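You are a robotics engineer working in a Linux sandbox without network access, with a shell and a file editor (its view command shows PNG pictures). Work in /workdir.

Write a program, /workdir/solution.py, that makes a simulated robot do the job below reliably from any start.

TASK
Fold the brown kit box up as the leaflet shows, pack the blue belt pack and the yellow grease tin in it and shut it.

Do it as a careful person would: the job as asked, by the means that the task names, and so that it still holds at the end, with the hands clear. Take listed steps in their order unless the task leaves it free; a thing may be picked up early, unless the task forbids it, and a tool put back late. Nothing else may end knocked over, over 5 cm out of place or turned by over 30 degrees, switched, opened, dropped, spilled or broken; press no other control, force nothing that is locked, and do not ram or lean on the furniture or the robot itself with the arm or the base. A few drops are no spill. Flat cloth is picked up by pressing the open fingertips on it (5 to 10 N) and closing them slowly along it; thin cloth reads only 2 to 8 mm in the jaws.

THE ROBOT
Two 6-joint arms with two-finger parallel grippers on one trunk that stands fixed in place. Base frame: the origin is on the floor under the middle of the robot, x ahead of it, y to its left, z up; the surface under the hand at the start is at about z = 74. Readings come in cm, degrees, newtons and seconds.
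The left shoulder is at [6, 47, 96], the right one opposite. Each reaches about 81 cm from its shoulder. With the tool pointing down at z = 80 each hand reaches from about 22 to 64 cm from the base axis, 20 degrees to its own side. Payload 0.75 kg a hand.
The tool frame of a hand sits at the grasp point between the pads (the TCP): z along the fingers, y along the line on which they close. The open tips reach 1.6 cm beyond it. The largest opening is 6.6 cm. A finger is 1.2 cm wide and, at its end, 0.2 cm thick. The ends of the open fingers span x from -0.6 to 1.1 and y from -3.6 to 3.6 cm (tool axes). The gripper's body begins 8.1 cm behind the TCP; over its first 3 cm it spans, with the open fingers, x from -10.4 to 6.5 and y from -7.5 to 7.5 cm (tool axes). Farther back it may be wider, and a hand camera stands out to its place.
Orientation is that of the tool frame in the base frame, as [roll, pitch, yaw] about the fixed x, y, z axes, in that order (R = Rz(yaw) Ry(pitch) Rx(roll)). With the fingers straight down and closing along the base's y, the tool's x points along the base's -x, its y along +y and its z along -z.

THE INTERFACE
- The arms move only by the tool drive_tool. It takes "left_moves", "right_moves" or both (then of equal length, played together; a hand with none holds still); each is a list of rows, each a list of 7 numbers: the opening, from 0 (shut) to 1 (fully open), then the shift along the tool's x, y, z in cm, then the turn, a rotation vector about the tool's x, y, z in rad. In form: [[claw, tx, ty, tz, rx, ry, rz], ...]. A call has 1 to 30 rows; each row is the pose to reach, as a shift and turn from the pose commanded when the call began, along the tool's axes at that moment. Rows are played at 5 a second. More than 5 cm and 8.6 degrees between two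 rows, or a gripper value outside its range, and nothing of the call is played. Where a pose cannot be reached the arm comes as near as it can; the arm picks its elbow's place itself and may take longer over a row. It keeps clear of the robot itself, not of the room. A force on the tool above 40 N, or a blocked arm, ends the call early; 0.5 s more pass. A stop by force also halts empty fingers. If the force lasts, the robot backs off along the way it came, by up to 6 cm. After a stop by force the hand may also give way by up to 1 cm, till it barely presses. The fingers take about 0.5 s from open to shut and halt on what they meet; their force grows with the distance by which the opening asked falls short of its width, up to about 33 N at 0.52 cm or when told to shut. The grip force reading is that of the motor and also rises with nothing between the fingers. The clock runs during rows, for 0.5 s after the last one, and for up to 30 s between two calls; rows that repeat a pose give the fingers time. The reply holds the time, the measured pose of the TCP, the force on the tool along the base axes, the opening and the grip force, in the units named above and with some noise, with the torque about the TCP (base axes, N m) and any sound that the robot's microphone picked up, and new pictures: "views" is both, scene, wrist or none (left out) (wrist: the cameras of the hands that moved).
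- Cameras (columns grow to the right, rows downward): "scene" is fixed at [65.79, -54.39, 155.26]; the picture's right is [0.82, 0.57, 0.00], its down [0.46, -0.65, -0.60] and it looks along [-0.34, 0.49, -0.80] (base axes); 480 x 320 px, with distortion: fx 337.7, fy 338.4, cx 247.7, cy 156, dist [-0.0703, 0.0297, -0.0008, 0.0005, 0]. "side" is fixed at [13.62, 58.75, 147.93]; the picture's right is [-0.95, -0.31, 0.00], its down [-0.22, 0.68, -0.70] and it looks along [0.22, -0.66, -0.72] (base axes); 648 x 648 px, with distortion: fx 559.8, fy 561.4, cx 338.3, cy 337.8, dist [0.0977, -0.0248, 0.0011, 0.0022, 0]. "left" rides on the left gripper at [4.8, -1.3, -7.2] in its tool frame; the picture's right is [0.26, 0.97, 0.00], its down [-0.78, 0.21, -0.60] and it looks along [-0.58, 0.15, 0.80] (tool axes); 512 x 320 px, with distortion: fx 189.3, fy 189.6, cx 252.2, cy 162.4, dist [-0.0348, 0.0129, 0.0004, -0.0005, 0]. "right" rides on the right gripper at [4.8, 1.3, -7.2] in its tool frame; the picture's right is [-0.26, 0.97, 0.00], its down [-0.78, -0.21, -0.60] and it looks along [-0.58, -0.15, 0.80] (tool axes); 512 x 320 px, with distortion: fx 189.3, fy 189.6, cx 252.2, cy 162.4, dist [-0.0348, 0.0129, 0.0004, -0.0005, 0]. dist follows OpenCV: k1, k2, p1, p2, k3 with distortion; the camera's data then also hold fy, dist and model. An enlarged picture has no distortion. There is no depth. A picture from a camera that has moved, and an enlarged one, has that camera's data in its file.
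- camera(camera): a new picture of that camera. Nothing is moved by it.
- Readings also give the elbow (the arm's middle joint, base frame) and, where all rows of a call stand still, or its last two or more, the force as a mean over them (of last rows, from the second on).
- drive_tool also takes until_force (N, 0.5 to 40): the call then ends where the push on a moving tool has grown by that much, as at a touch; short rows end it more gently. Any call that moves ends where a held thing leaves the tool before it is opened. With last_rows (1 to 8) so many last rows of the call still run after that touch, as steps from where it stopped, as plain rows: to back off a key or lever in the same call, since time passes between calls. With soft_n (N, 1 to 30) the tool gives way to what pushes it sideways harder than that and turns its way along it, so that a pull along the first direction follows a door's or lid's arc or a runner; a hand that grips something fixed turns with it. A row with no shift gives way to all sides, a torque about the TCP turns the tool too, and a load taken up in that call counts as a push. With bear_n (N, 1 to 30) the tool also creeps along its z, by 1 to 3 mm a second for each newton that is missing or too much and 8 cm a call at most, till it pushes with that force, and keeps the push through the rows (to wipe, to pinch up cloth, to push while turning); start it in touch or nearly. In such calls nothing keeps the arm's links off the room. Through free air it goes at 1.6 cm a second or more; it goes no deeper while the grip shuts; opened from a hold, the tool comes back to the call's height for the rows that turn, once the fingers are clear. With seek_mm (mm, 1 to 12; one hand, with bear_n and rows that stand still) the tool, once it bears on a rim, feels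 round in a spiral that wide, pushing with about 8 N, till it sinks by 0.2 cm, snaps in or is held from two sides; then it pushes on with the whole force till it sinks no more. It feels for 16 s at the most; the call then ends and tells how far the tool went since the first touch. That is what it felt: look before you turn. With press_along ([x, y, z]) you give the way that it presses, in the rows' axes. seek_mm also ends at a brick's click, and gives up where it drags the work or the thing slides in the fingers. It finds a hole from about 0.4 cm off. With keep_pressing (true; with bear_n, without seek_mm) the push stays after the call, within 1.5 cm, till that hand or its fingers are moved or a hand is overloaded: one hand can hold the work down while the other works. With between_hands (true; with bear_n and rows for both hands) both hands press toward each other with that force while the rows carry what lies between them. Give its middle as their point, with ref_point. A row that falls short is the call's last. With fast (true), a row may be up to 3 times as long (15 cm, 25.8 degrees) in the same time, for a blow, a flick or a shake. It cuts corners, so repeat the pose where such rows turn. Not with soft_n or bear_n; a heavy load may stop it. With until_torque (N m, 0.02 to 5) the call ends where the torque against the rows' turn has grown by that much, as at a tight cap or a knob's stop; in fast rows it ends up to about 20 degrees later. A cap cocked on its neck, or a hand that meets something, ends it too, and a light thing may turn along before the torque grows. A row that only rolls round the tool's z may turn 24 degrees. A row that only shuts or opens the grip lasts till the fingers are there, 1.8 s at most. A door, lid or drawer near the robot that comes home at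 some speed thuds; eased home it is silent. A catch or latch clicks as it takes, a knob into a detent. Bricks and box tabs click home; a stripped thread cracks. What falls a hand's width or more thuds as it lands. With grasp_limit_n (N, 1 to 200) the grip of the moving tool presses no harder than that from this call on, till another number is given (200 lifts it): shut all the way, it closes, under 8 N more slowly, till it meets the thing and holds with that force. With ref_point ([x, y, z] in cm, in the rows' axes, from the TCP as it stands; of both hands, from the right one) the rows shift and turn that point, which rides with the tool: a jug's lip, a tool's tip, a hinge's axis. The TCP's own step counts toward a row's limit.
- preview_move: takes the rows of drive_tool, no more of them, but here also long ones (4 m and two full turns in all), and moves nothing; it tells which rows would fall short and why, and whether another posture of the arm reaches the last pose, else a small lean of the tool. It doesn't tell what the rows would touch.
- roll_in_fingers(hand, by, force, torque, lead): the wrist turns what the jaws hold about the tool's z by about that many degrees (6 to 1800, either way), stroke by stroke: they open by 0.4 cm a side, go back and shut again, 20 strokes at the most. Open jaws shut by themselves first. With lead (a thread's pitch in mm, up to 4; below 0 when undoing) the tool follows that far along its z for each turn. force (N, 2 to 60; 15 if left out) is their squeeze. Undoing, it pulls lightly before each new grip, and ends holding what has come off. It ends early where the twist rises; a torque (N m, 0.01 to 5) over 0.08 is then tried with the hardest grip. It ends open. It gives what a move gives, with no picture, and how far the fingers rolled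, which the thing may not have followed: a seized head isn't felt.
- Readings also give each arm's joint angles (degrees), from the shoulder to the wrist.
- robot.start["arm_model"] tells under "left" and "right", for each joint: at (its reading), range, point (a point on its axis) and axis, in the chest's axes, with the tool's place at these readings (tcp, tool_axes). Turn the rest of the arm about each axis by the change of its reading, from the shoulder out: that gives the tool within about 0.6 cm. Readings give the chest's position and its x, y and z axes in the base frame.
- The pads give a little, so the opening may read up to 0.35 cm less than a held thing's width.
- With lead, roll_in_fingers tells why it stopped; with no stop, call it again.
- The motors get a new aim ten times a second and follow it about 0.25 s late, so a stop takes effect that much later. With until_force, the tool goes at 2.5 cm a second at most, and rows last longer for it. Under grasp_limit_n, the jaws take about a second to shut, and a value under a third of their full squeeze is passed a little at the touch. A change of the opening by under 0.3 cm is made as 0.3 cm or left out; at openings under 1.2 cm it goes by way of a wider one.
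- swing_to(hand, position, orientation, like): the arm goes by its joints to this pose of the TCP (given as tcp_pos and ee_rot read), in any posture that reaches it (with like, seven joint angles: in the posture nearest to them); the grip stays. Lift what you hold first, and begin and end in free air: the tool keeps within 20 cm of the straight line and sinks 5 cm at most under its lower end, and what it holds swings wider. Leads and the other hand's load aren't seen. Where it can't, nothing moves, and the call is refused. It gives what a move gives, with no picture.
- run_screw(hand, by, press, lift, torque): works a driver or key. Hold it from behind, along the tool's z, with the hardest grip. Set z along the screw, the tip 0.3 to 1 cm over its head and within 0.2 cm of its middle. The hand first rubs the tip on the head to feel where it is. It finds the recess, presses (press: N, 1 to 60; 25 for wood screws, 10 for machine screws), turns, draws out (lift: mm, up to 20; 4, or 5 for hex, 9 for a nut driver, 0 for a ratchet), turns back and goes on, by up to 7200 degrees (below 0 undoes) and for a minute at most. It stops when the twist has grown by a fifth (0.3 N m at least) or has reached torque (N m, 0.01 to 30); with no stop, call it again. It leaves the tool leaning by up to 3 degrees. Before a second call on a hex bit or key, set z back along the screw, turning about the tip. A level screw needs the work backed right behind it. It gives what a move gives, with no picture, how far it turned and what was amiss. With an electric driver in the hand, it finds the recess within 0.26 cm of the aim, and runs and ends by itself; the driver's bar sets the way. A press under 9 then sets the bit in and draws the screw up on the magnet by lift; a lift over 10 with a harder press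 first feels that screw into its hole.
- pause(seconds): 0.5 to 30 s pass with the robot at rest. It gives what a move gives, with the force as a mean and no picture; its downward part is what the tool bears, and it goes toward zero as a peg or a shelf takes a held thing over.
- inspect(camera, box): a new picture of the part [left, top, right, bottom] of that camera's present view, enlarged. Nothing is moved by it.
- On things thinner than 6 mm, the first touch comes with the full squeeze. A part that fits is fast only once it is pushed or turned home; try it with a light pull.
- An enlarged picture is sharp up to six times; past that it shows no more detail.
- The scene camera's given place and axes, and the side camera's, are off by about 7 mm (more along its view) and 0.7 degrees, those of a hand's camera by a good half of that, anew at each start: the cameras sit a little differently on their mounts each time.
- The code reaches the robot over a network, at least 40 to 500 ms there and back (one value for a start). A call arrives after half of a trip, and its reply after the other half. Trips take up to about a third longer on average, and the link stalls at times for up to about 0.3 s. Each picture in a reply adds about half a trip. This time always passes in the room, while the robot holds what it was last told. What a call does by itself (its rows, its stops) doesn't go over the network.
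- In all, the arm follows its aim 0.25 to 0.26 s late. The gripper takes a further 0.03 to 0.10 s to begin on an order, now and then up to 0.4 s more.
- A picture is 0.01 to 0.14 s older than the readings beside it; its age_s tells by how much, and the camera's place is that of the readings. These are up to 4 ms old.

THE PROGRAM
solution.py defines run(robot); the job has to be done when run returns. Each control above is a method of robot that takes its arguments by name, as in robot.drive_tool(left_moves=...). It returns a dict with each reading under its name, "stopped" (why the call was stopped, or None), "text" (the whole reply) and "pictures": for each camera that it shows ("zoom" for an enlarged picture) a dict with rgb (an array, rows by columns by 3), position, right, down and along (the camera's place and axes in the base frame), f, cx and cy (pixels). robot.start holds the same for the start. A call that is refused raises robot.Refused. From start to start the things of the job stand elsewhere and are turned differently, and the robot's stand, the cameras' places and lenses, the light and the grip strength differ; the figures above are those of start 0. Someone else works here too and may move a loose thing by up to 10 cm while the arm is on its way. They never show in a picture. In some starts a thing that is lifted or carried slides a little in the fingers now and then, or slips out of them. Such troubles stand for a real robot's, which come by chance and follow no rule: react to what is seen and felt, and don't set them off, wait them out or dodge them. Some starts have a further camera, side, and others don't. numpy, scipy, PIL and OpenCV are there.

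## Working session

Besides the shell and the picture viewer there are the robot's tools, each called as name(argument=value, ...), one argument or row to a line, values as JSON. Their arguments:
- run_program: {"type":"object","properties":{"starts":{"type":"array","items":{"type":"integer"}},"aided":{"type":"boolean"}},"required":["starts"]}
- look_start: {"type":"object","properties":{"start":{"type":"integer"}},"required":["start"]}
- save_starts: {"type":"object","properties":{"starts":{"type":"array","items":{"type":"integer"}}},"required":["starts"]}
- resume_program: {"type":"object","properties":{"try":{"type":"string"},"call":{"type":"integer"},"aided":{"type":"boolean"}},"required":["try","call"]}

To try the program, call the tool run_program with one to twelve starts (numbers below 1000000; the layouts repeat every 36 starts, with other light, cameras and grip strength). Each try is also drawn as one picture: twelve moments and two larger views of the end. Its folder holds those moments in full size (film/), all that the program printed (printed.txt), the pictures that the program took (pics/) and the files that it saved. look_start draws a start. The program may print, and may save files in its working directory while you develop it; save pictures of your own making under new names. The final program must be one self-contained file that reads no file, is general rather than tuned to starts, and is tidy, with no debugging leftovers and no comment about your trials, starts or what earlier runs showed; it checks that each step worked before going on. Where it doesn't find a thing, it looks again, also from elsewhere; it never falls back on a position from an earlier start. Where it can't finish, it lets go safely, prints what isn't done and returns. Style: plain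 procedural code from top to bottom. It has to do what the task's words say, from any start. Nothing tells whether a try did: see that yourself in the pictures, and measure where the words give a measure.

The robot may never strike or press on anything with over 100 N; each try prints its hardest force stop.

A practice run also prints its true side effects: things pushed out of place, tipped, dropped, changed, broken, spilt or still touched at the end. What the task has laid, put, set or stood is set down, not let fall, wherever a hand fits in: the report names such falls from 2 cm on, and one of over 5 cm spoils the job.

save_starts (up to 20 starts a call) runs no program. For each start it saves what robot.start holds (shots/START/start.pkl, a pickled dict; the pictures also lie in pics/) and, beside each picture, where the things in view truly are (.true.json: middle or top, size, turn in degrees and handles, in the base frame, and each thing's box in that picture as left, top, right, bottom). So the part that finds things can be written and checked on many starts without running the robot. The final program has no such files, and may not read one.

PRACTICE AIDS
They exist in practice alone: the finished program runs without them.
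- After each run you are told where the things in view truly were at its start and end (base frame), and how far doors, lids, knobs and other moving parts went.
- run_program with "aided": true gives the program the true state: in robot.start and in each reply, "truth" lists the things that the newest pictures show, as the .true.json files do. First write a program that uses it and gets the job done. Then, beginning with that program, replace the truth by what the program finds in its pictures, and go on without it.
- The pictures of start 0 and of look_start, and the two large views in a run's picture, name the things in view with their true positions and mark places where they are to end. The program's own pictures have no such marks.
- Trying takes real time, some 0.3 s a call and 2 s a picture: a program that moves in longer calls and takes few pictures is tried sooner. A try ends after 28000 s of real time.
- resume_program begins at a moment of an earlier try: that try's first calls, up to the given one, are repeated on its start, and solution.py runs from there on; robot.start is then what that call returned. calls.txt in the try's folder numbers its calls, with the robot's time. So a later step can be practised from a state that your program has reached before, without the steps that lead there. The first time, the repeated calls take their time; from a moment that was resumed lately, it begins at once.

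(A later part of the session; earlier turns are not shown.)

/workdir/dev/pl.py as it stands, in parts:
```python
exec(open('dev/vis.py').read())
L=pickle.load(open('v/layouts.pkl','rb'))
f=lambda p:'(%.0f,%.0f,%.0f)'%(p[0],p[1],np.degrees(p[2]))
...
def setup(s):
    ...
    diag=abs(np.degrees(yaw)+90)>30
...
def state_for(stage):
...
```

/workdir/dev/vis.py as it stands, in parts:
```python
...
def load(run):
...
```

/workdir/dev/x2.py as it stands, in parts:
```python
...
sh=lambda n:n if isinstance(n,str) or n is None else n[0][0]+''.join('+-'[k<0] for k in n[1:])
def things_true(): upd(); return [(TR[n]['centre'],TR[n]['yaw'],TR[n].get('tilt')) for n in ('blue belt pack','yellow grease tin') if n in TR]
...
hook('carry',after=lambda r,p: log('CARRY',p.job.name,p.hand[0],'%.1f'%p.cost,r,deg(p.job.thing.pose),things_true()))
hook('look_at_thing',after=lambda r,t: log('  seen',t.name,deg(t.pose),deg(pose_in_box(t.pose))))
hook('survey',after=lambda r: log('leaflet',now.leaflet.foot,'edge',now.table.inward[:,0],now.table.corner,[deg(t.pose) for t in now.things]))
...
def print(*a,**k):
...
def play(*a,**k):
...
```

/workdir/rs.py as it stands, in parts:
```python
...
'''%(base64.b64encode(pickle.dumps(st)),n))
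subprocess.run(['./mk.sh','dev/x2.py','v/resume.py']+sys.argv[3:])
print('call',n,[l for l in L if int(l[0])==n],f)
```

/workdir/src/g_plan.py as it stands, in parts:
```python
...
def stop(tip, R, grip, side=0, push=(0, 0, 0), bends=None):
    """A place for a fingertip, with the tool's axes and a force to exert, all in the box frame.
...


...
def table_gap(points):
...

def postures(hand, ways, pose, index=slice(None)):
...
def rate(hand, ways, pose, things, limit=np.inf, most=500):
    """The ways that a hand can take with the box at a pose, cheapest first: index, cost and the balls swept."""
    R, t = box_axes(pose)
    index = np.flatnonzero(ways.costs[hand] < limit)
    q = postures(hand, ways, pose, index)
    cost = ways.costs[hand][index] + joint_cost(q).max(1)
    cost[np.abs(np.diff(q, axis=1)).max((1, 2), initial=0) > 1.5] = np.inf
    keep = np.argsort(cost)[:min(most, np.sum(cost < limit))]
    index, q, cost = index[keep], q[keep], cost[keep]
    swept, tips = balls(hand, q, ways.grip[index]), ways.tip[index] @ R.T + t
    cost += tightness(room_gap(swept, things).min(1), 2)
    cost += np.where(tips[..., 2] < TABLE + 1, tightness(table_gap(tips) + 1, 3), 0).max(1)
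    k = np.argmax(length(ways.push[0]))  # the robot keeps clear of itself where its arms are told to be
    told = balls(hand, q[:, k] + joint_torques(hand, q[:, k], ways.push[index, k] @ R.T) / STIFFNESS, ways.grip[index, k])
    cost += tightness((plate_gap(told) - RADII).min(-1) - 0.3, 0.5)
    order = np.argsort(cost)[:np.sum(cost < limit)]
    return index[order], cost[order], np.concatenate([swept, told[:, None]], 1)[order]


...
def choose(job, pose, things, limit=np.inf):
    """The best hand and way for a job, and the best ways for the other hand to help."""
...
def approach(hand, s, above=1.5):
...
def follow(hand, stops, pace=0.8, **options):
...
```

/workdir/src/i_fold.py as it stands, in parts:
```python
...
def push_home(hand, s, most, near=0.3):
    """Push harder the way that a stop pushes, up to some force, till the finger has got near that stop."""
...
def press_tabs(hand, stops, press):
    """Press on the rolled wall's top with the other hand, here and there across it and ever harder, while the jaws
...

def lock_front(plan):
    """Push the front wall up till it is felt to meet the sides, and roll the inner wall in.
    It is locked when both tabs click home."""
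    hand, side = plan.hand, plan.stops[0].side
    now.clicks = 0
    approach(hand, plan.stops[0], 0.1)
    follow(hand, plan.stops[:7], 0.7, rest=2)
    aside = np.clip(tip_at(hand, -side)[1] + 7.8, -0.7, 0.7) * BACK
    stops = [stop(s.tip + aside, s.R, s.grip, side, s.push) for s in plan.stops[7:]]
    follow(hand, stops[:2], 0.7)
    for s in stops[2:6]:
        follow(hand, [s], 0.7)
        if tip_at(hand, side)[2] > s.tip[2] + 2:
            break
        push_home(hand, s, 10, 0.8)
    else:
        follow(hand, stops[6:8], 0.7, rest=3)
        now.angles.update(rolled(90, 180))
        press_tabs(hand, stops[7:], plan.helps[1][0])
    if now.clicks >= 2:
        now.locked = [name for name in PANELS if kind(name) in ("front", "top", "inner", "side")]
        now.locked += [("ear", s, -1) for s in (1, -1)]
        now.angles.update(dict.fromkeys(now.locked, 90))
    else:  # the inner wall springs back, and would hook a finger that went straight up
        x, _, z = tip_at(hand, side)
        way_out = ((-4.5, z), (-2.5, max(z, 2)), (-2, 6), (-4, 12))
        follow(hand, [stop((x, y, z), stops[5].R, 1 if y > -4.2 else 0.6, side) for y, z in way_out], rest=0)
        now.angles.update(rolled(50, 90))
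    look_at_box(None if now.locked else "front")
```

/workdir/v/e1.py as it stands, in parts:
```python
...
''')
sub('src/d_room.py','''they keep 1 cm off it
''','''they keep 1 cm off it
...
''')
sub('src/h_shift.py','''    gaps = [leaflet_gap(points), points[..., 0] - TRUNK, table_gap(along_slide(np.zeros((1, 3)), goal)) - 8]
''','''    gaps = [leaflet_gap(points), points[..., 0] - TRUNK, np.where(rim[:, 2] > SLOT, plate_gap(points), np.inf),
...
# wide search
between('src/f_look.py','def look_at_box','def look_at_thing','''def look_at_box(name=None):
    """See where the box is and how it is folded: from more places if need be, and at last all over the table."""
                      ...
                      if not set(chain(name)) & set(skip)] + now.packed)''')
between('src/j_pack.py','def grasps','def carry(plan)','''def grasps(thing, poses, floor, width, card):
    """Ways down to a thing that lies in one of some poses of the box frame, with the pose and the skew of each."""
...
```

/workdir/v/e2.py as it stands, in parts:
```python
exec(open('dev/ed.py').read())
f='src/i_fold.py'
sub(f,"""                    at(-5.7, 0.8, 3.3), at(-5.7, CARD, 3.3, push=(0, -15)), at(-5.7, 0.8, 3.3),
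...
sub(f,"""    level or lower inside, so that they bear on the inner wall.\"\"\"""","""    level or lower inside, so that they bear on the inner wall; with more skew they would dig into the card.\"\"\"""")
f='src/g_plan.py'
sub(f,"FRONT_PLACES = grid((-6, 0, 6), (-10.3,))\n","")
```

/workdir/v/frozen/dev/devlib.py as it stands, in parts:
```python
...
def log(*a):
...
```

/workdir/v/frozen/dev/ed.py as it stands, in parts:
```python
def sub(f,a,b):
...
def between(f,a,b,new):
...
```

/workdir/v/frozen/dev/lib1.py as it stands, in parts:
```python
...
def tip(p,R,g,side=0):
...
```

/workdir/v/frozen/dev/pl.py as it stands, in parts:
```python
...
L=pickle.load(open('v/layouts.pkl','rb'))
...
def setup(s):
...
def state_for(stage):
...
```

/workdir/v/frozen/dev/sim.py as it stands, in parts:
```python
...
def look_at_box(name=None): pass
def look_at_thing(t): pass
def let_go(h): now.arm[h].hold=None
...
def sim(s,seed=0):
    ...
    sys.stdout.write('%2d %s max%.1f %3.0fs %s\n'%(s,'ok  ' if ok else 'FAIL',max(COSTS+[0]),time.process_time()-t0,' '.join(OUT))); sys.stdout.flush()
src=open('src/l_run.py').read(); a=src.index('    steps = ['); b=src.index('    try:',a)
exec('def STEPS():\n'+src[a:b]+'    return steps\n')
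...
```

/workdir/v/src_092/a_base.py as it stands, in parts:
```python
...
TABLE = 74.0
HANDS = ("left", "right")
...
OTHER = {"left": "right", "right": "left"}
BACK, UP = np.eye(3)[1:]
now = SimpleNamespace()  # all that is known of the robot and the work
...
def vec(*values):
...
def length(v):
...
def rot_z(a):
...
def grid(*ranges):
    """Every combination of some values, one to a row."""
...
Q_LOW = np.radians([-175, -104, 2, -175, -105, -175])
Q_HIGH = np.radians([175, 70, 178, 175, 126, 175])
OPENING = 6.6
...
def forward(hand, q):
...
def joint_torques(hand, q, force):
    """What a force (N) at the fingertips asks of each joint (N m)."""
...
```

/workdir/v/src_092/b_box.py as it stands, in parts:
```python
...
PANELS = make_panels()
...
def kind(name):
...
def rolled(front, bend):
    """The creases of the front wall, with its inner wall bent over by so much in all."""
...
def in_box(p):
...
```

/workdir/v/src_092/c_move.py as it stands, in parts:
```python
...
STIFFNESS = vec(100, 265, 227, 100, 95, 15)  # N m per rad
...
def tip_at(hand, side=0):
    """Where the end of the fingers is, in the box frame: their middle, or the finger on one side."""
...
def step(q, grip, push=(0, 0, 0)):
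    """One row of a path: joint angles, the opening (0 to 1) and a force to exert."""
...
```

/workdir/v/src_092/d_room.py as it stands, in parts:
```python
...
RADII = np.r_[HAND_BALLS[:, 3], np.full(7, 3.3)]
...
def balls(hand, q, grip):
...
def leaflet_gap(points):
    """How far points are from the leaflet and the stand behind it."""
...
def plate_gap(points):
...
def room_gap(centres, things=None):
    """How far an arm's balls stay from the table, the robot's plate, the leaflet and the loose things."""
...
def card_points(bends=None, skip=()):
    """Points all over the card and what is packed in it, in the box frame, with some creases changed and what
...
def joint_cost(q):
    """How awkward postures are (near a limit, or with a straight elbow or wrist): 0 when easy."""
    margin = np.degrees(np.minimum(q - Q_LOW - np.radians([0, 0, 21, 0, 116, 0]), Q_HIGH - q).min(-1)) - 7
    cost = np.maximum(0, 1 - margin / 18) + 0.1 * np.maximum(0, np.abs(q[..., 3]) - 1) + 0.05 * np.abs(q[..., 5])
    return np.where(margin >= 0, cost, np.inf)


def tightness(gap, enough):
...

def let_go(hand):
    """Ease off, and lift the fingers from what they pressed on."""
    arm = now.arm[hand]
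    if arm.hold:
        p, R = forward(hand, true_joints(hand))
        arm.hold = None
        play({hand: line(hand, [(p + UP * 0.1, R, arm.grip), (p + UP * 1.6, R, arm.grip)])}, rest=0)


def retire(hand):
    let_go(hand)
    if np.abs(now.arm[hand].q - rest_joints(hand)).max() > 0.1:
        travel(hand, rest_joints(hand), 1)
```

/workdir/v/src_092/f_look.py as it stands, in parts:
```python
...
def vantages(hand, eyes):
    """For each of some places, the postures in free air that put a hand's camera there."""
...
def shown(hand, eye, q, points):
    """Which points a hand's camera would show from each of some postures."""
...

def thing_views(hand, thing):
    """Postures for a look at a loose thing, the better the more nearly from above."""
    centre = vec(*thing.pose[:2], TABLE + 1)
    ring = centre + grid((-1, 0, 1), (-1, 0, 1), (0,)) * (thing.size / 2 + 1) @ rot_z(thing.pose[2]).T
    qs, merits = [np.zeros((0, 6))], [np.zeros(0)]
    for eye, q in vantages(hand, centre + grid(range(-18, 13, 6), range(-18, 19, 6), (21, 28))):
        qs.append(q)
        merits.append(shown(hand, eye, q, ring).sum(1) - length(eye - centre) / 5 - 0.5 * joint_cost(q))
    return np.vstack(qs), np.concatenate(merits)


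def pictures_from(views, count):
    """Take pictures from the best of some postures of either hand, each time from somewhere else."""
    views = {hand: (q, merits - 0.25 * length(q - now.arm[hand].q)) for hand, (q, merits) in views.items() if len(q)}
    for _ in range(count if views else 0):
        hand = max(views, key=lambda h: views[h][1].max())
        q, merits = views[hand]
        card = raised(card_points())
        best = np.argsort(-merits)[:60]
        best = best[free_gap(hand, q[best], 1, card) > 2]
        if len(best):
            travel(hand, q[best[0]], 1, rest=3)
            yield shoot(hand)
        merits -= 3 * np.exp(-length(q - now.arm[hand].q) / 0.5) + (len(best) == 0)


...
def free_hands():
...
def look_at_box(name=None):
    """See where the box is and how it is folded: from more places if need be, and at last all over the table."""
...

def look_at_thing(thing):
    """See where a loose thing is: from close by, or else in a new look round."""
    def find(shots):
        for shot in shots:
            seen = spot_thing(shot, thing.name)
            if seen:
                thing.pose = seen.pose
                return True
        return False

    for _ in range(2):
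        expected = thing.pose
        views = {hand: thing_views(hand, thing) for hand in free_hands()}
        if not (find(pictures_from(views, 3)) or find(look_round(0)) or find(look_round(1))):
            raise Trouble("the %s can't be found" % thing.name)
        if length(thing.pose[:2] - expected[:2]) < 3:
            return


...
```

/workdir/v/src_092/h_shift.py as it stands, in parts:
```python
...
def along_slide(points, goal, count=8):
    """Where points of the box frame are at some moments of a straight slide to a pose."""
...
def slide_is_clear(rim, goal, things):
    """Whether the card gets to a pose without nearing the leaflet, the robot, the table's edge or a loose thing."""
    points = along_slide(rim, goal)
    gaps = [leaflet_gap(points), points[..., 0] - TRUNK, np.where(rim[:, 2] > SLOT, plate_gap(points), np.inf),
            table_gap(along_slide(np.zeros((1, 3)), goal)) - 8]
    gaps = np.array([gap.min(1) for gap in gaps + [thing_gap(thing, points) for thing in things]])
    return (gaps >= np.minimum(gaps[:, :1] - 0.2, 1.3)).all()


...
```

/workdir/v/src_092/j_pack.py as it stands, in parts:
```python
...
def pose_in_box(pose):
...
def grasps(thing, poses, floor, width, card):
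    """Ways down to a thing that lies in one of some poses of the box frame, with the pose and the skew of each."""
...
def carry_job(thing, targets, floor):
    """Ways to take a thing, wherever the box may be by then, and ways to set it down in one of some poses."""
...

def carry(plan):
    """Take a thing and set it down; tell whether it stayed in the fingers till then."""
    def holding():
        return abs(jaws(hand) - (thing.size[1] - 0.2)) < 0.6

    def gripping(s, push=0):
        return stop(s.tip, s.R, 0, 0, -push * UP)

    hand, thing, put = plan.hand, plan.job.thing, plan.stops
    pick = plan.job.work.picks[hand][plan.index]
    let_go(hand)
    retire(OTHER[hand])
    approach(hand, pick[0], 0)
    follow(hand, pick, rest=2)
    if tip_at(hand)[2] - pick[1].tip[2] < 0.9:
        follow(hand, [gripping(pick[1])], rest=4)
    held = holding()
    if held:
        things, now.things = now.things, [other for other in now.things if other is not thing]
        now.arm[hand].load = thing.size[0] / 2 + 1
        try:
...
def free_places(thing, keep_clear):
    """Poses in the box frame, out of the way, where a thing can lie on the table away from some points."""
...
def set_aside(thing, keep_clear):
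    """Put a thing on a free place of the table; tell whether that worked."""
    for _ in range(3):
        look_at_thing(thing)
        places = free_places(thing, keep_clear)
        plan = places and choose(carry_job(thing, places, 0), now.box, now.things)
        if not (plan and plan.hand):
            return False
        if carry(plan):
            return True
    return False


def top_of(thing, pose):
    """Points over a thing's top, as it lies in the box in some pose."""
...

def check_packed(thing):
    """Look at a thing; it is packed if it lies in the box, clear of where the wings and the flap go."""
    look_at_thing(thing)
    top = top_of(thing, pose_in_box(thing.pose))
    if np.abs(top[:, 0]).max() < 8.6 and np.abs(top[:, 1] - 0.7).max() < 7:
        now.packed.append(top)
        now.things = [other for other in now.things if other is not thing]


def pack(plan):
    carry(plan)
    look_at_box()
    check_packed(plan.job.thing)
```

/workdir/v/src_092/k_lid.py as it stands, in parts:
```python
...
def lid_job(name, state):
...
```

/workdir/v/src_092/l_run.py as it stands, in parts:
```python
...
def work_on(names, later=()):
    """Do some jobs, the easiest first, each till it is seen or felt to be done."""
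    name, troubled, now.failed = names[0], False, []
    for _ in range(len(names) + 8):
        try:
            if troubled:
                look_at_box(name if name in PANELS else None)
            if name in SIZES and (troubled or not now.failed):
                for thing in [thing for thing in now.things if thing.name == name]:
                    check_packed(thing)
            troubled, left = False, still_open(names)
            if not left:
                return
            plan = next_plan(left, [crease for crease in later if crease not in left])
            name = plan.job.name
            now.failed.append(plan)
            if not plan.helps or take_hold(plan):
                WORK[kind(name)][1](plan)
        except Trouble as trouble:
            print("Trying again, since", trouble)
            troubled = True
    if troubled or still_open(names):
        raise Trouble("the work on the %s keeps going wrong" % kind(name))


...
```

View /workdir/v/a.png

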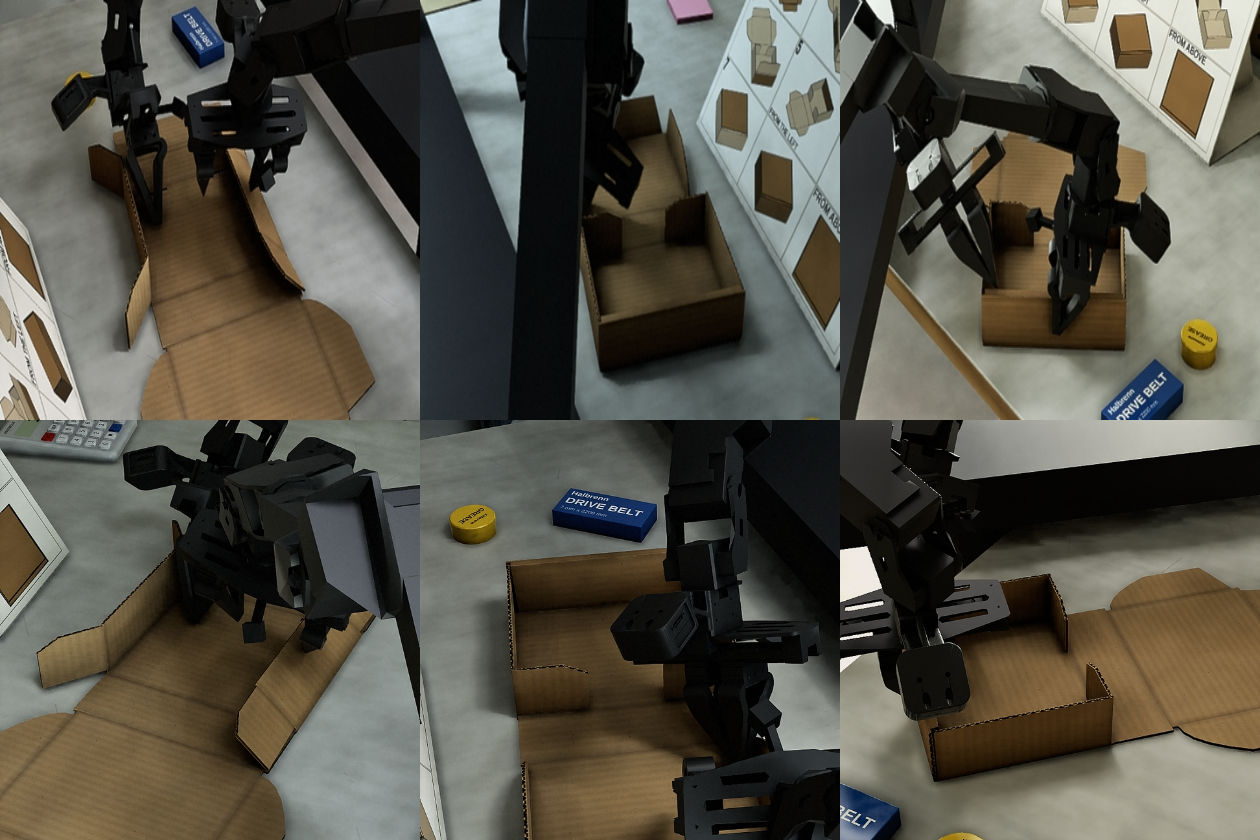

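```bash
cd /workdir && cat > v/q2.py <<'E'
exec(open('dev/pl.py').read())
import glob
setup(9)
def chk(run,t,ql,qr,gl,gr):
    fs=glob.glob('runs/%s/ck_*.pkl'%run); f=max((x for x in fs if float(re.findall(r'_(\d+)\.pkl',x)[0])<t),key=lambda x:float(re.findall(r'_(\d+)\.pkl',x)[0]))
    st=pickle.load(open(f,'rb')); o={h:a.offset for h,a in st['arm'].items()}; print(run,{h:np.degrees(v).round(1) for h,v in o.items()})
    now.box=st['box']; now.leaflet=st['leaflet']
    bl=balls('left',np.radians(ql)+o['left'],gl); br=balls('right',np.radians(qr)+o['right'],gr)
    d=cdist(bl,br)-RADII[:,None]-RADII[None]
    for k in np.argsort(d.ravel())[:3]:
        i,j=np.unravel_index(k,d.shape); print(' arm gap %.1f'%d[i,j],i,j,in_box(bl[i]).round(1),in_box(br[j]).round(1))
    for n,b in (('L',bl),('R',br)):
        g=plate_gap(b)-RADII; z=b[:,2]-RADII-TABLE; z[:6]=9; print(' ',n,'plate %.1f'%g.min(),g.argmin(),b[g.argmin()].round(1),'table %.1f'%z.min(),z.argmin(),'leaf %.1f'%(leaflet_gap(b)-RADII).min())
    p,R=forward('left',np.radians(ql)+o['left']); print('  right balls in left tool',((br[[6,7,11,12,13,14]]-p)@R).round(1).tolist())
    p,R=forward('right',np.radians(qr)+o['right']); print('  left balls in right tool',((bl[[6,7,11,12,13,14]]-p)@R).round(1).tolist())
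chk('092_start40',265,[58.5,54.5,58.3,10.1,42.1,-49.7],[28.5,45.4,94.4,70.9,37.1,-23.9],1,0)
chk('092_start41',832,[30.5,31.2,123.8,94.9,41.3,23.5],[61.4,52.2,70.8,21.2,30.2,16.5],1,0)
E
python3 v/q2.py; ls runs/092_start40/snap*; python3 -c "
import cv2
a=cv2.imread('runs/092_start40/snap_0268_scene.png'); b=cv2.imread('runs/092_start40/snap_0268_side.png'); print(a.shape,b.shape)
import numpy as np
cv2.imwrite('v/a.png',np.hstack([cv2.resize((255*(x/255.)**0.55).astype('uint8'),(640,640)) for x in (a,b)]))"; cut -c1-18 v/sim1.txt | tr '\n' ' '
```

```text
092_start40 {'left': array([-1.3, -0.2,  0.2,  2.4,  0.9,  0.2]), 'right': array([-0.8, -0.3,  0.4,  2.7, -1. , -1.9])}
 arm gap 5.2 0 1 [ 0.4 -0.1  5.3] [ 6.2 -4.   3.3]
 arm gap 5.3 0 2 [ 0.4 -0.1  5.3] [ 6.2 -5.9  6. ]
 arm gap 5.3 1 2 [0.4 0.8 7.4] [ 6.2 -5.9  6. ]
  L plate 11.9 7 [31.8 -3.4 86.8] table 8.5 6 leaf 20.6
  R plate 22.2 6 [ 42.  -16.6  82.4] table 2.5 7 leaf 9.6
  right balls in left tool [[-8.1, 5.4, 1.0], [-11.7, 9.5, 7.5], [-7.5, 10.8, -2.5], [-10.7, 18.9, 3.2], [-11.9, 15.0, 2.2], [-12.7, 10.6, 1.3]]
  left balls in right tool [[12.0, 13.9, 1.2], [16.7, 12.8, -3.2], [5.9, 14.2, -4.6], [12.2, 12.0, -12.6], [12.1, 14.4, -9.1], [11.8, 16.6, -5.2]]
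092_start41 {'left': array([ 0.2,  0. , -0. , -0.1, -0.6, -1.4]), 'right': array([ 0.4,  0.5, -0.8, -0.9,  0.1, -6.7])}
 arm gap 4.2 0 1 [-7.6 21.3  3.4] [-6.  15.2  3.7]
 arm gap 4.4 0 0 [-7.6 21.3  3.4] [-5.8 16.   1.6]
 arm gap 4.9 0 3 [-7.6 21.3  3.4] [-5.4 15.6  1.4]
  L plate 9.0 11 [29.2 23.1 83.6] table 2.5 12 leaf 15.9
  R plate 7.3 6 [27.1  3.8 81.8] table 6.0 6 leaf 18.0
  right balls in left tool [[11.6, 4.7, 6.1], [12.2, -3.5, 7.9], [11.6, 3.7, -0.4], [11.6, -6.6, -2.0], [13.6, -3.7, 0.4], [15.2, -0.4, 3.1]]
  left balls in right tool [[-10.2, 8.5, -5.4], [-15.4, 7.1, -1.6], [-7.2, 14.3, 0.0], [-14.6, 12.7, 7.1], [-14.2, 13.2, 3.0], [-13.4, 13.3, -1.5]]
runs/092_start40/snap_0268_scene.png
runs/092_start40/snap_0268_side.png
(320, 480, 3) (648, 648, 3)
 0 ok   max2.4 107  1 ok   max2.4  71  2 ok   max2.4  88  3 ok   max2.3  47  4 ok   max2.1  81  5 ok   max2.4  59  6 ok   max2.5  72  7 ok   max2.5  91  8 ok   max2.5  60  9 ok   max2.6  62 10 ok   max2.9  96 11 FAIL max1.8  42 12 ok   max2.3  65 13 ok   max2.7  79 14 ok   max2.2  88 15 ok   max2.0  65 16 ok   max2.6  68 
```

View /workdir/v/a.png

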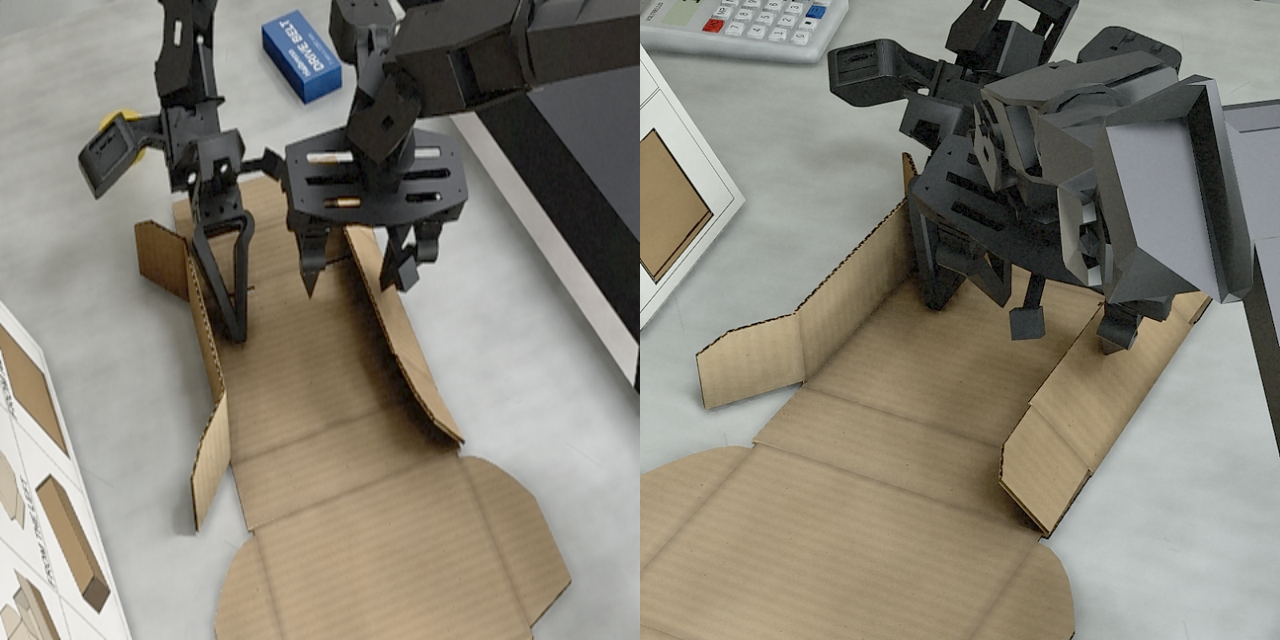

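```bash
cd /workdir && cat > v/e3.py <<'E'
exec(open('dev/ed.py').read())
f='src/g_plan.py'
between(f,"    k = np.argmax(length(ways.push[0]))","    order = np.argsort(cost)[:np.sum(cost < limit)]","""    load = joint_torques(hand, q, ways.push[index] @ R.T) / STIFFNESS
    told = balls(hand, q - now.arm[hand].offset + load, ways.grip[index])  # the robot guards itself by these postures
    cost += tightness((plate_gap(told) - RADII).min((1, 2)), 0.5)
    hardest = told[:, [np.argmax(length(ways.push[0]))]]
""")
sub(f,"np.concatenate([swept, told[:, None]], 1)","np.concatenate([swept, hardest], 1)")
f='src/d_room.py'
sub(f,"def retire(hand):",'''def loosen(hand):
    """Part fingers that may have been stopped while they pinched the card."""
    arm = now.arm[hand]
    if not arm.hold and arm.grip < 0.35:
        play({hand: [step(arm.q, 0.35)]}, rest=3)


def retire(hand):''')
f='src/l_run.py'
between(f,"            if troubled:\n","            troubled, left =","""            if troubled:
                for hand in HANDS:
                    loosen(hand)
                look_at_box(name if name in PANELS else None)
""")
sub(f,"            retire(hand)\n        except","            loosen(hand)\n            retire(hand)\n        except")
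f='src/i_fold.py'
between(f,"def lock_front(plan):",None,"") if 0 else None
s=open(f).read(); s=s[:s.index("def lock_front(plan):")]+'''def roll_in(plan):
    """Push the front wall up till it is felt to meet the sides, roll the inner wall in and have it pressed home."""
    hand, side = plan.hand, plan.stops[0].side
    approach(hand, plan.stops[0], 0.1)
    follow(hand, plan.stops[:7], 0.7, rest=2)
    aside = np.clip(tip_at(hand, -side)[1] + 7.8, -0.7, 0.7) * BACK
    stops = [stop(s.tip + aside, s.R, s.grip, side, s.push) for s in plan.stops[7:]]
    follow(hand, stops[:2], 0.7)
    for s in stops[2:6]:
        follow(hand, [s], 0.7)
        if tip_at(hand, side)[2] > s.tip[2] + 2:
            break
        push_home(hand, s, 10, 0.8)
    else:
        follow(hand, stops[6:8], 0.7, rest=3)
        now.angles.update(rolled(90, 180))
        press_tabs(hand, stops[7:], plan.helps[1][0])
    if now.clicks < 2:  # the inner wall springs back, and would hook a finger that went straight up
        x, _, z = tip_at(hand, side)
        way_out = ((-4.5, z), (-2.5, max(z, 2)), (-2, 6), (-4, 12))
        follow(hand, [stop((x, y, z), stops[5].R, 1 if y > -4.2 else 0.6, side) for y, z in way_out], rest=0)
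        now.angles.update(rolled(50, 90))


def lock_front(plan):
    """The front wall is locked once both tabs have clicked home, whatever else happens."""
    now.clicks = 0
    try:
        roll_in(plan)
    finally:
        if now.clicks >= 2:
            now.locked = [name for name in PANELS if kind(name) in ("front", "top", "inner", "side")]
            now.locked += [("ear", s, -1) for s in (1, -1)]
            now.angles.update(dict.fromkeys(now.locked, 90))
    look_at_box(None if now.locked else "front")
'''; open(f,'w').write(s)
f='src/f_look.py'
between(f,"def thing_views(hand, thing):","def pictures_from",'''def thing_views(hand, thing):
    """Postures for a look at a loose thing, the better the closer, and the less the arm has to change."""
    centre = vec(*thing.pose[:2], TABLE + 1)
    ring = centre + grid((-1, 0, 1), (-1, 0, 1), (0,)) * (thing.size / 2 + 1) @ rot_z(thing.pose[2]).T
    qs, merits = [np.zeros((0, 6))], [np.zeros(0)]
    for eye, q in vantages(hand, centre + grid(range(-12, 13, 4), range(-12, 13, 4), (17, 22, 28))):
        awkward = length(eye - centre) / 5 + 0.5 * joint_cost(q) + length(q - now.arm[hand].q)
        qs.append(q)
        merits.append(2 * shown(hand, eye, q, ring).sum(1) - awkward)
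    return np.vstack(qs), np.concatenate(merits)


''')
sub(f,'def look_at_thing(thing):\n    """See where a loose thing is: from close by, or else in a new look round."""','def look_at_thing(thing, hand):\n    """See where a loose thing is: with one hand from close by, or else in a new look round."""')
sub(f,"""        views = {hand: thing_views(hand, thing) for hand in free_hands()}
        if not (find(pictures_from(views, 3)) or""","""        close = pictures_from({hand: thing_views(hand, thing)}, 3)
        if not (find(close) or""")
f='src/j_pack.py'
sub(f,"def carry(plan):",'''def take_aim(hand, thing, pick):
    """Look at a thing from over it with the hand that is to take it. Give the way down to where it is seen,
    or None if it is too far from where it was."""
    approach(hand, pick[0], 0)
    before = pose_in_box(thing.pose)
    look_at_thing(thing, hand)
    *shift, twist = pose_in_box(thing.pose) - before
    twist = ((twist + np.pi / 2) % np.pi - np.pi / 2) * (thing.size[0] > OPENING)
    if length(shift) > 2 or abs(twist) > 0.2:
        return None
    return [stop(s.tip + (*shift, 0), rot_z(twist) @ s.R, s.grip) for s in pick]


def carry(plan):''')
sub(f,"""    pick = plan.job.work.picks[hand][plan.index]
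    let_go(hand)
    retire(OTHER[hand])
""","""    let_go(hand)
    retire(OTHER[hand])
    pick = take_aim(hand, thing, plan.job.work.picks[hand][plan.index])
    if not pick:
        return False
""")
sub(f,"""    for _ in range(3):
        look_at_thing(thing)
        places""","""    for _ in range(4):
        places""")
between(f,"def check_packed(thing):",None,"") if 0 else None
s=open(f).read(); s=s[:s.index("def check_packed(thing):")]+'''def pack(plan):
    """Carry a thing into the box; it is packed if it is then seen there, clear of where the wings and the flap go."""
    thing = plan.job.thing
    carry(plan)
    look_at_thing(thing, plan.hand)
    look_at_box()
    top = top_of(thing, pose_in_box(thing.pose))
    if np.abs(top[:, 0]).max() < 8.6 and np.abs(top[:, 1] - 0.7).max() < 7:
        now.packed.append(top)
        now.things = [other for other in now.things if other is not thing]
'''; open(f,'w').write(s)
sub('dev/x2.py',"after=lambda r,t: log('  seen'","after=lambda r,t,h: log('  seen',h[0],things_true()[t.name[0]=='g'] if len(things_true())>1 else ''")
sub('dev/sim.py',"def look_at_thing(t)","def look_at_thing(t,h)")
E
cat dev/ed.py; python3 v/e3.py && ./mk.sh dev/x2.py && grep -A3 "^11\|^18" v/sim1.txt | cut -c1-400 | grep FAIL; grep -n "tbox\|def upd" dev/devlib.py | head
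```

```text
def sub(f,a,b):
    s=open(f).read(); assert s.count(a)>=1,(f,a); open(f,'w').write(s.replace(a,b))
def between(f,a,b,new):
    s=open(f).read(); i=s.index(a); j=s.index(b,i) if b else len(s); open(f,'w').write(s[:i]+new+s[j:])
11 FAIL max1.8  42s (28,11,14) s+L:1.8 !!there is no room to work on the side
18 FAIL max2.8  66s (34,13,31) s+L:2.3 T(39,4,32) s-R:2.2 e--R:0.3 e++L:1.1 ASIDE(54,-28,0)bR:0.7 T(41,-2,21) e-+L:1.3 T(33,-5,8) e+-R:1.2 topR:0.1 T(37,-6,20) frontR:2.8 w+L:2.0 flapL:2.1 T(49,-16,29) w-R:2.3 T(46,-14,30) INbR:1.5 T(37,5,20) INgL:1.2 !!there is no room to work on the lid
9:def upd(r=None):
17:def tbox():
```

```bash
cd /workdir && cat > v/q3.py <<'E'
__name__='x'
exec(open('dev/sim.py').read())
P=lambda *a: sys.stdout.write(' '.join(map(str,a))+'\n')
_bp,_sa=best_pose,set_aside
def best_pose(jobs,later,things,bound):
    b=_bp(jobs,later,things,bound); P('best_pose',[sh(j.name) for j in jobs],len(things),'%.1f'%b.cost,b.pose is not None and (f(b.pose),'%.1f'%b.plan.cost)); return b
def set_aside(t,k):
    n=len(free_places(t,k)); j=carry_job(t,free_places(t,k) or [vec(0,0,0)],0); P('aside',t.name,f(t.pose),'places',n,{h:(len(r[0]),r[1][:1]) for h,r in j.picks.rated.items()})
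    r=_sa(t,k); P('  ->',r); return r
for s in sys.argv[2:]:
    sim(int(s),int(sys.argv[1])); P('table',now.table.inward[:2,0],now.table.corner,'leaflet',L[int(s)]['leaflet'])
E
python3 v/q3.py 1 11 18 2>&1 | cut -c1-330; ls shots/11/pics shots/18/pics | head -20; python3 -c "
import cv2,numpy as np
ims=[cv2.resize(cv2.imread('shots/%d/pics/000_scene.png'%s),(640,427)) for s in (11,18)]
cv2.imwrite('v/a.png',np.hstack(ims))"
```

```text
best_pose ['s-'] 2 inf False
best_pose ['s-'] 0 3.7 ('(39,3,24)', '2.1')
aside belt pack (52,-1,-88) places 12 {'left': (0, array([], dtype=float64)), 'right': (0, array([], dtype=float64))}
  -> False
best_pose ['s-'] 2 inf False
best_pose ['s-'] 0 3.9 ('(39,3,30)', '2.1')
aside belt pack (52,-1,-88) places 8 {'left': (0, array([], dtype=float64)), 'right': (0, array([], dtype=float64))}
  -> False
best_pose ['s-'] 2 inf False
best_pose ['s-'] 0 3.9 ('(41,2,18)', '2.1')
aside belt pack (52,-1,-88) places 4 {'left': (0, array([], dtype=float64)), 'right': (0, array([], dtype=float64))}
  -> False
11 FAIL max1.8  63s (28,11,14) s+L:1.8 !!there is no room to work on the side
table [0.71 0.71] [ 12. -65.] leaflet [51.26 36.52 -0.77]
best_pose ['s-'] 2 4.1 ('(39,4,30)', '2.2')
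best_pose ['e+-', 'e-+'] 2 inf False
best_pose ['e+-', 'e-+'] 0 1.6 ('(38,-6,4)', '1.0')
aside belt pack (57,-14,172) places 0 {'left': (0, array([], dtype=float64)), 'right': (6, array([0.86]))}
  -> False
best_pose ['e+-', 'e-+'] 2 inf False
best_pose ['e+-', 'e-+'] 0 1.9 ('(37,-6,3)', '1.0')
aside belt pack (57,-14,172) places 4 {'left': (0, array([], dtype=float64)), 'right': (6, array([0.86]))}
  -> True
best_pose ['front'] 2 3.9 ('(39,-6,9)', '2.7')
best_pose ['w-'] 2 3.3 ('(45,-17,13)', '2.2')
best_pose ['belt pack'] 2 2.0 ('(44,-14,15)', '1.4')
best_pose ['grease tin'] 1 2.0 ('(33,1,1)', '1.2')
best_pose ['lid'] 0 inf False
best_pose ['lid'] 0 inf False
best_pose ['lid'] 0 inf False
best_pose ['lid'] 0 inf False
best_pose ['lid'] 0 inf False
best_pose ['lid'] 0 inf False
18 FAIL max2.8  71s (34,13,31) s+L:2.3 T(39,4,30) s-R:2.2 e--R:0.4 e++L:1.1 ASIDE(54,-28,0)bR:0.7 T(37,-5,3) e+-R:1.2 e-+L:1.8 topR:0.5 T(39,-6,11) frontR:2.8 w+L:1.5 flapL:2.2 T(45,-16,13) w-L:2.3 T(44,-14,13) INbR:1.5 T(32,1,1) INgL:1.2 !!there is no room to work on the lid
table [0.71 0.71] [  8. -66.] leaflet [48.   24.92 -0.81]
shots/11/pics:
000_left.json
000_left.png
000_left.true.json
000_right.json
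000_right.png
000_right.true.json
000_scene.json
000_scene.png
000_scene.true.json
000_side.json
000_side.png
000_side.true.json

shots/18/pics:
000_left.json
000_left.png
000_left.true.json
000_right.json
000_right.png
```

View /workdir/v/a.png

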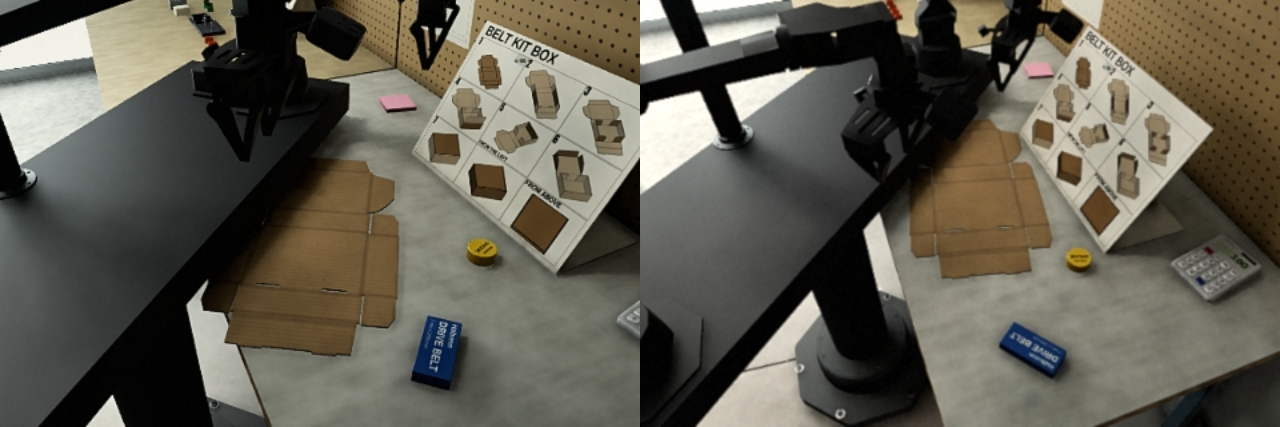

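```bash
cd /workdir && cat > v/q4.py <<'E'
exec(open('dev/pl.py').read())
np.set_printoptions(suppress=True,precision=1,linewidth=150)
setup(11); t=now.things[0]
picks=grasps(t,[pose_in_box(t.pose)],0,OPENING,card_points()[:0])
for h in HANDS:
    q=postures(h,picks,now.box)
    for i in range(len(q)):
        if np.isfinite(q[i]).all(): print(h,picks.skews[i],np.degrees(q[i,1]).round(),joint_cost(q[i]),room_gap(balls(h,q[i],1),[]))
for s in range(36):
    setup(s); o=[]
    for t in now.things:
        picks=grasps(t,[pose_in_box(t.pose)],0,OPENING,card_points()[:0])
        o+=[f(t.pose)]+['%.1f'%np.min(rate(h,picks,now.box,[x for x in now.things if x is not t])[1],initial=99) for h in HANDS]
    if max(min(map(float,o[1:3])),min(map(float,o[4:6])))>0.7: print(s,*o)
E
python3 v/q4.py; cat v/q1.py | head -30
```

```text
left -28 [ 40.  70.  34.  24.  59. -57.] [inf inf] [13.5  5.3]
left -42 [ 37.  64.  51.  47.  45. -79.] [0.6 inf] [11.4  3.2]
left 28 [ 40.  69.  36.  24.  58. 122.] [ 1. inf] [13.2  5. ]
left 42 [ 37.  64.  53.  47.  45. 100.] [0.6 inf] [9.8 1.6]
right 28 [ 38.  66.  41.  27.  58. 115.] [0.9 inf] [13.2  5. ]
right 42 [35. 63. 54. 49. 49. 94.] [0.6 inf] [9.8 1.6]
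right -28 [ 39.  67.  39.  26.  59. -64.] [0.9 inf] [13.5  5.3]
right -42 [ 35.  63.  53.  48.  49. -85.] [0.6 inf] [11.4  3.2]
9 (52,-18,48) 99.0 0.2 (59,-9,153) 99.0 1.1
11 (52,-1,-88) 99.0 99.0 (54,22,-114) 0.2 99.0
18 (57,-14,172) 99.0 0.9 (58,7,-154) 1.4 99.0
26 (61,-28,-174) 99.0 0.6 (59,-9,162) 99.0 1.1
33 (49,-23,117) 99.0 0.1 (62,-9,-140) 99.0 1.4
exec(open('dev/pl.py').read())
setup(9); now.things=[]
for h in HANDS: now.arm[h].load=0; now.arm[h].hold=None
now.angles=state_for(5)
job=lid_job('lid',now.angles)
for pose in [(38,0,0),(36,-4,0),(38,-4,10),(36,-6,-15),(34,-2,-15),(42,-6,10),(30,0,-10)]:
    pose=vec(pose[0],pose[1],np.radians(pose[2])); R,t=box_axes(pose)
    print(f(pose),'card',card_room(job.card,pose).round(2))
    for hand,ways in (('left',job.work),('right',job.helps[0][0])):
        q=postures(hand,ways,pose); jc=joint_cost(q); sw=balls(hand,q,ways.grip)
        pg=(plate_gap(sw)-RADII).min((2)); lg=(leaflet_gap(sw)-RADII).min((2))
        i,c,_=rate(hand,ways,pose,[])
        b=np.argsort(np.nan_to_num(jc,posinf=9).sum(1)+np.minimum(ways.costs[hand],9))[0]
        print('  ',hand,'rated',len(i),c[:3].round(2),'way',b,'card %.1f'%ways.costs[hand][b],'jc',jc[b].round(1),'leaf',lg[b].round(0),'plate %.1f'%pg[b].min())
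        if hand=='left' and not len(i): print(np.degrees(q[b]).round(0))
    p=choose(job,pose,[]); print('  ->',p.hand,round(p.cost,2))
```

```bash
cd /workdir && cat > v/q5.py <<'E'
import json,glob,pickle,numpy as np
L=pickle.load(open('v/layouts.pkl','rb'))
j=json.load(open('shots/18/pics/000_scene.true.json')); print(str(j)[:300])
for s in range(36):
    o={}
    for f in glob.glob(f'shots/{s}/pics/*.true.json'):
        j=json.load(open(f)); 
        for t in (j if isinstance(j,list) else j.get('things',j.get('truth'))):
            n=t['name']
            if 'kit box' in n or 'belt' in n or 'tin' in n: continue
            o[n[:9]]=tuple(int(x) for x in t.get('centre',t.get('top'))[:2])
    x,y,a=L[s]['leaflet']; print(s,'leaf(%.0f,%.0f,%.0f)'%(x,y,np.degrees(a)),' '.join('%s%s'%(k[:4],str(v).replace(' ','')) for k,v in o.items() if 'leaf' not in k),end=' | ')
E
python3 v/q5.py
```

```text
{'time_s': 0.0, 'things': [{'name': 'brown kit box', 'centre': [33.6, 12.9, 74.1], 'size': [18.3, 15.3, 0.3], 'yaw': 31.0, 'tilt': 0, 'foot_top_z': [74.0, 74.3], 'box': [219, 134, 289, 176]}, {'name': 'blue belt pack', 'centre': [56.6, -14.5, 75.0], 'size': [10.0, 4.8, 2.0], 'yaw': 172.0, 'tilt': 0,
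0 leaf(62,6,-85)  | 1 leaf(58,8,-86)  | 2 leaf(57,-5,-77) calc(70,-36) | 3 leaf(66,9,-92)  | 4 leaf(63,2,-88)  | 5 leaf(55,-6,-94)  | 6 leaf(65,12,-93)  | 7 leaf(63,17,-79)  | 8 leaf(63,19,-95)  | 9 leaf(48,38,-49)  | 10 leaf(66,17,-94)  | 11 leaf(51,37,-44)  | 12 leaf(64,6,-92)  | 13 leaf(57,4,-97)  | 14 leaf(62,8,-88)  | 15 leaf(73,11,-93)  | 16 leaf(63,6,-99)  | 17 leaf(56,5,-101) calc(70,-36) | 18 leaf(48,25,-46)  | 19 leaf(57,3,-102)  | 20 leaf(68,-10,-87)  | 21 leaf(63,4,-84)  | 22 leaf(53,15,-87)  | 23 leaf(61,6,-89)  | 24 leaf(66,9,-92)  | 25 leaf(65,-2,-86)  | 26 leaf(73,13,-95)  | 27 leaf(63,34,-47)  | 28 leaf(69,12,-82)  | 29 leaf(67,10,-89)  | 30 leaf(60,5,-99)  | 31 leaf(70,-5,-98)  | 32 leaf(58,1,-96)  | 33 leaf(74,-0,-93)  | 34 leaf(70,9,-80)  | 35 leaf(61,12,-89)  | 
```

```bash
cd /workdir && cat > v/e4.py <<'E'
exec(open('dev/ed.py').read())
f='src/d_room.py'
sub(f,"""    margin = np.degrees(np.minimum(q - Q_LOW - np.radians([0, 0, 21, 0, 116, 0]), Q_HIGH - q).min(-1)) - 7
""","""    margin = np.minimum(np.degrees(q - Q_LOW) - (7, 7, 28, 7, 123, 7), np.degrees(Q_HIGH - q) - (7, 3, 7, 7, 7, 7)).min(-1)
""")
f='src/g_plan.py'
between(f,"    q = postures(hand, ways, pose, index)\n","    cost += tightness(room_gap","""    q = postures(hand, ways, pose, index)
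    cost = ways.costs[hand][index] + joint_cost(q).max(1)
    cost[np.abs(np.diff(q, axis=1)).max((1, 2), initial=0) > 1.5] = np.inf
    keep = np.argsort(cost)[:min(most, np.sum(cost < limit))]
    index, q, cost = index[keep], q[keep], cost[keep]
    swept, tips = balls(hand, q, ways.grip[index]), ways.tip[index] @ R.T + t
""")
between(f,"    load = joint_torques(hand, q, ways.push","    order = np.argsort(cost)[:np.sum(cost < limit)]","""    q = q - now.arm[hand].offset + joint_torques(hand, q, ways.push[index] @ R.T) / STIFFNESS
    told = balls(hand, q, ways.grip[index])  # the robot guards itself by the postures that it is told to take
    cost += tightness((plate_gap(told) - RADII).min((1, 2)), 0.5) + tightness(np.degrees(Q_HIGH - q).min((1, 2)) - 2.5, 2)
    hardest = told[:, [np.argmax(length(ways.push[0]))]]
""")
f='src/h_shift.py'
sub(f,'''    """Whether the card gets to a pose without nearing the leaflet, the robot, the table's edge or a loose thing."""''',
'''    """Whether the card gets to a pose without nearing the leaflet, the robot, the table's edge or a loose thing,
    and without straying to the back of the table, where other things stand."""''')
sub(f,"            table_gap(along_slide(np.zeros((1, 3)), goal)) - 8]","            table_gap(along_slide(np.zeros((1, 3)), goal)) - 8, (now.leaflet.foot - points) @ now.table.inward[:, 0] + 6]")
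E
python3 v/e4.py; sed -n '/^def find_leaflet/,$p' src/e_see.py | grep -n "return\|Trouble"; cat > v/q6.py <<'E'
exec(open('dev/pl.py').read())
setup(int(sys.argv[1])); now.things=[]
for h in HANDS: now.arm[h].load=0; now.arm[h].hold=None
now.angles=state_for(5)
job=lid_job('lid',now.angles)
for yaw in range(-60,300,15):
    r=[]
    for x,y in grid(range(26,54,2),range(-24,16,2)):
        pose=vec(x,y,np.radians(yaw))
        if table_gap(vec(x,y,0))<8: continue
        p=choose(job,pose,[],7)
        if p.hand: r.append((round(p.cost,1),int(x),int(y),p.hand[0]))
    if r: print(yaw,len(r),sorted(r)[:2])
E
time python3 v/q6.py 18
```

```text
4:        return rot_z(yaw) @ turn((np.radians(63), 0, 0))
15:        return (told.sum(0) / (np.abs(told).sum(0) + 0.5)) @ signs / len(spots)
24:    return SimpleNamespace(foot=vec(x, y, TABLE), axes=slope(yaw), doubt=doubt)
45:            return SimpleNamespace(name=name, size=size, pose=vec(*centre, np.radians(angle + 90 * (sides[0] < sides[1]))),
47:    return None
62:    return strength.max(), inward[2:-2][strength >= 0.65 * strength.max()]
71:        return near[0] + right[0], heading, near[1].min() + 0.5, right[1].max()
77:    return SimpleNamespace(inward=rot_z(heading)[:, :2], corner=vec(*corner))
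165 11 [(np.float64(2.8), 44, -20, 'r'), (np.float64(3.0), 46, -18, 'r')]
180 64 [(np.float64(0.9), 48, -16, 'r'), (np.float64(1.0), 48, -18, 'r')]
195 120 [(np.float64(0.5), 40, -14, 'r'), (np.float64(0.5), 40, -12, 'r')]
210 109 [(np.float64(0.9), 32, -8, 'r'), (np.float64(0.9), 32, -6, 'r')]
225 40 [(np.float64(2.2), 32, -2, 'r'), (np.float64(2.3), 32, -6, 'r')]
real	0m5.989s
user	0m6.028s
sys	0m0.052s
```

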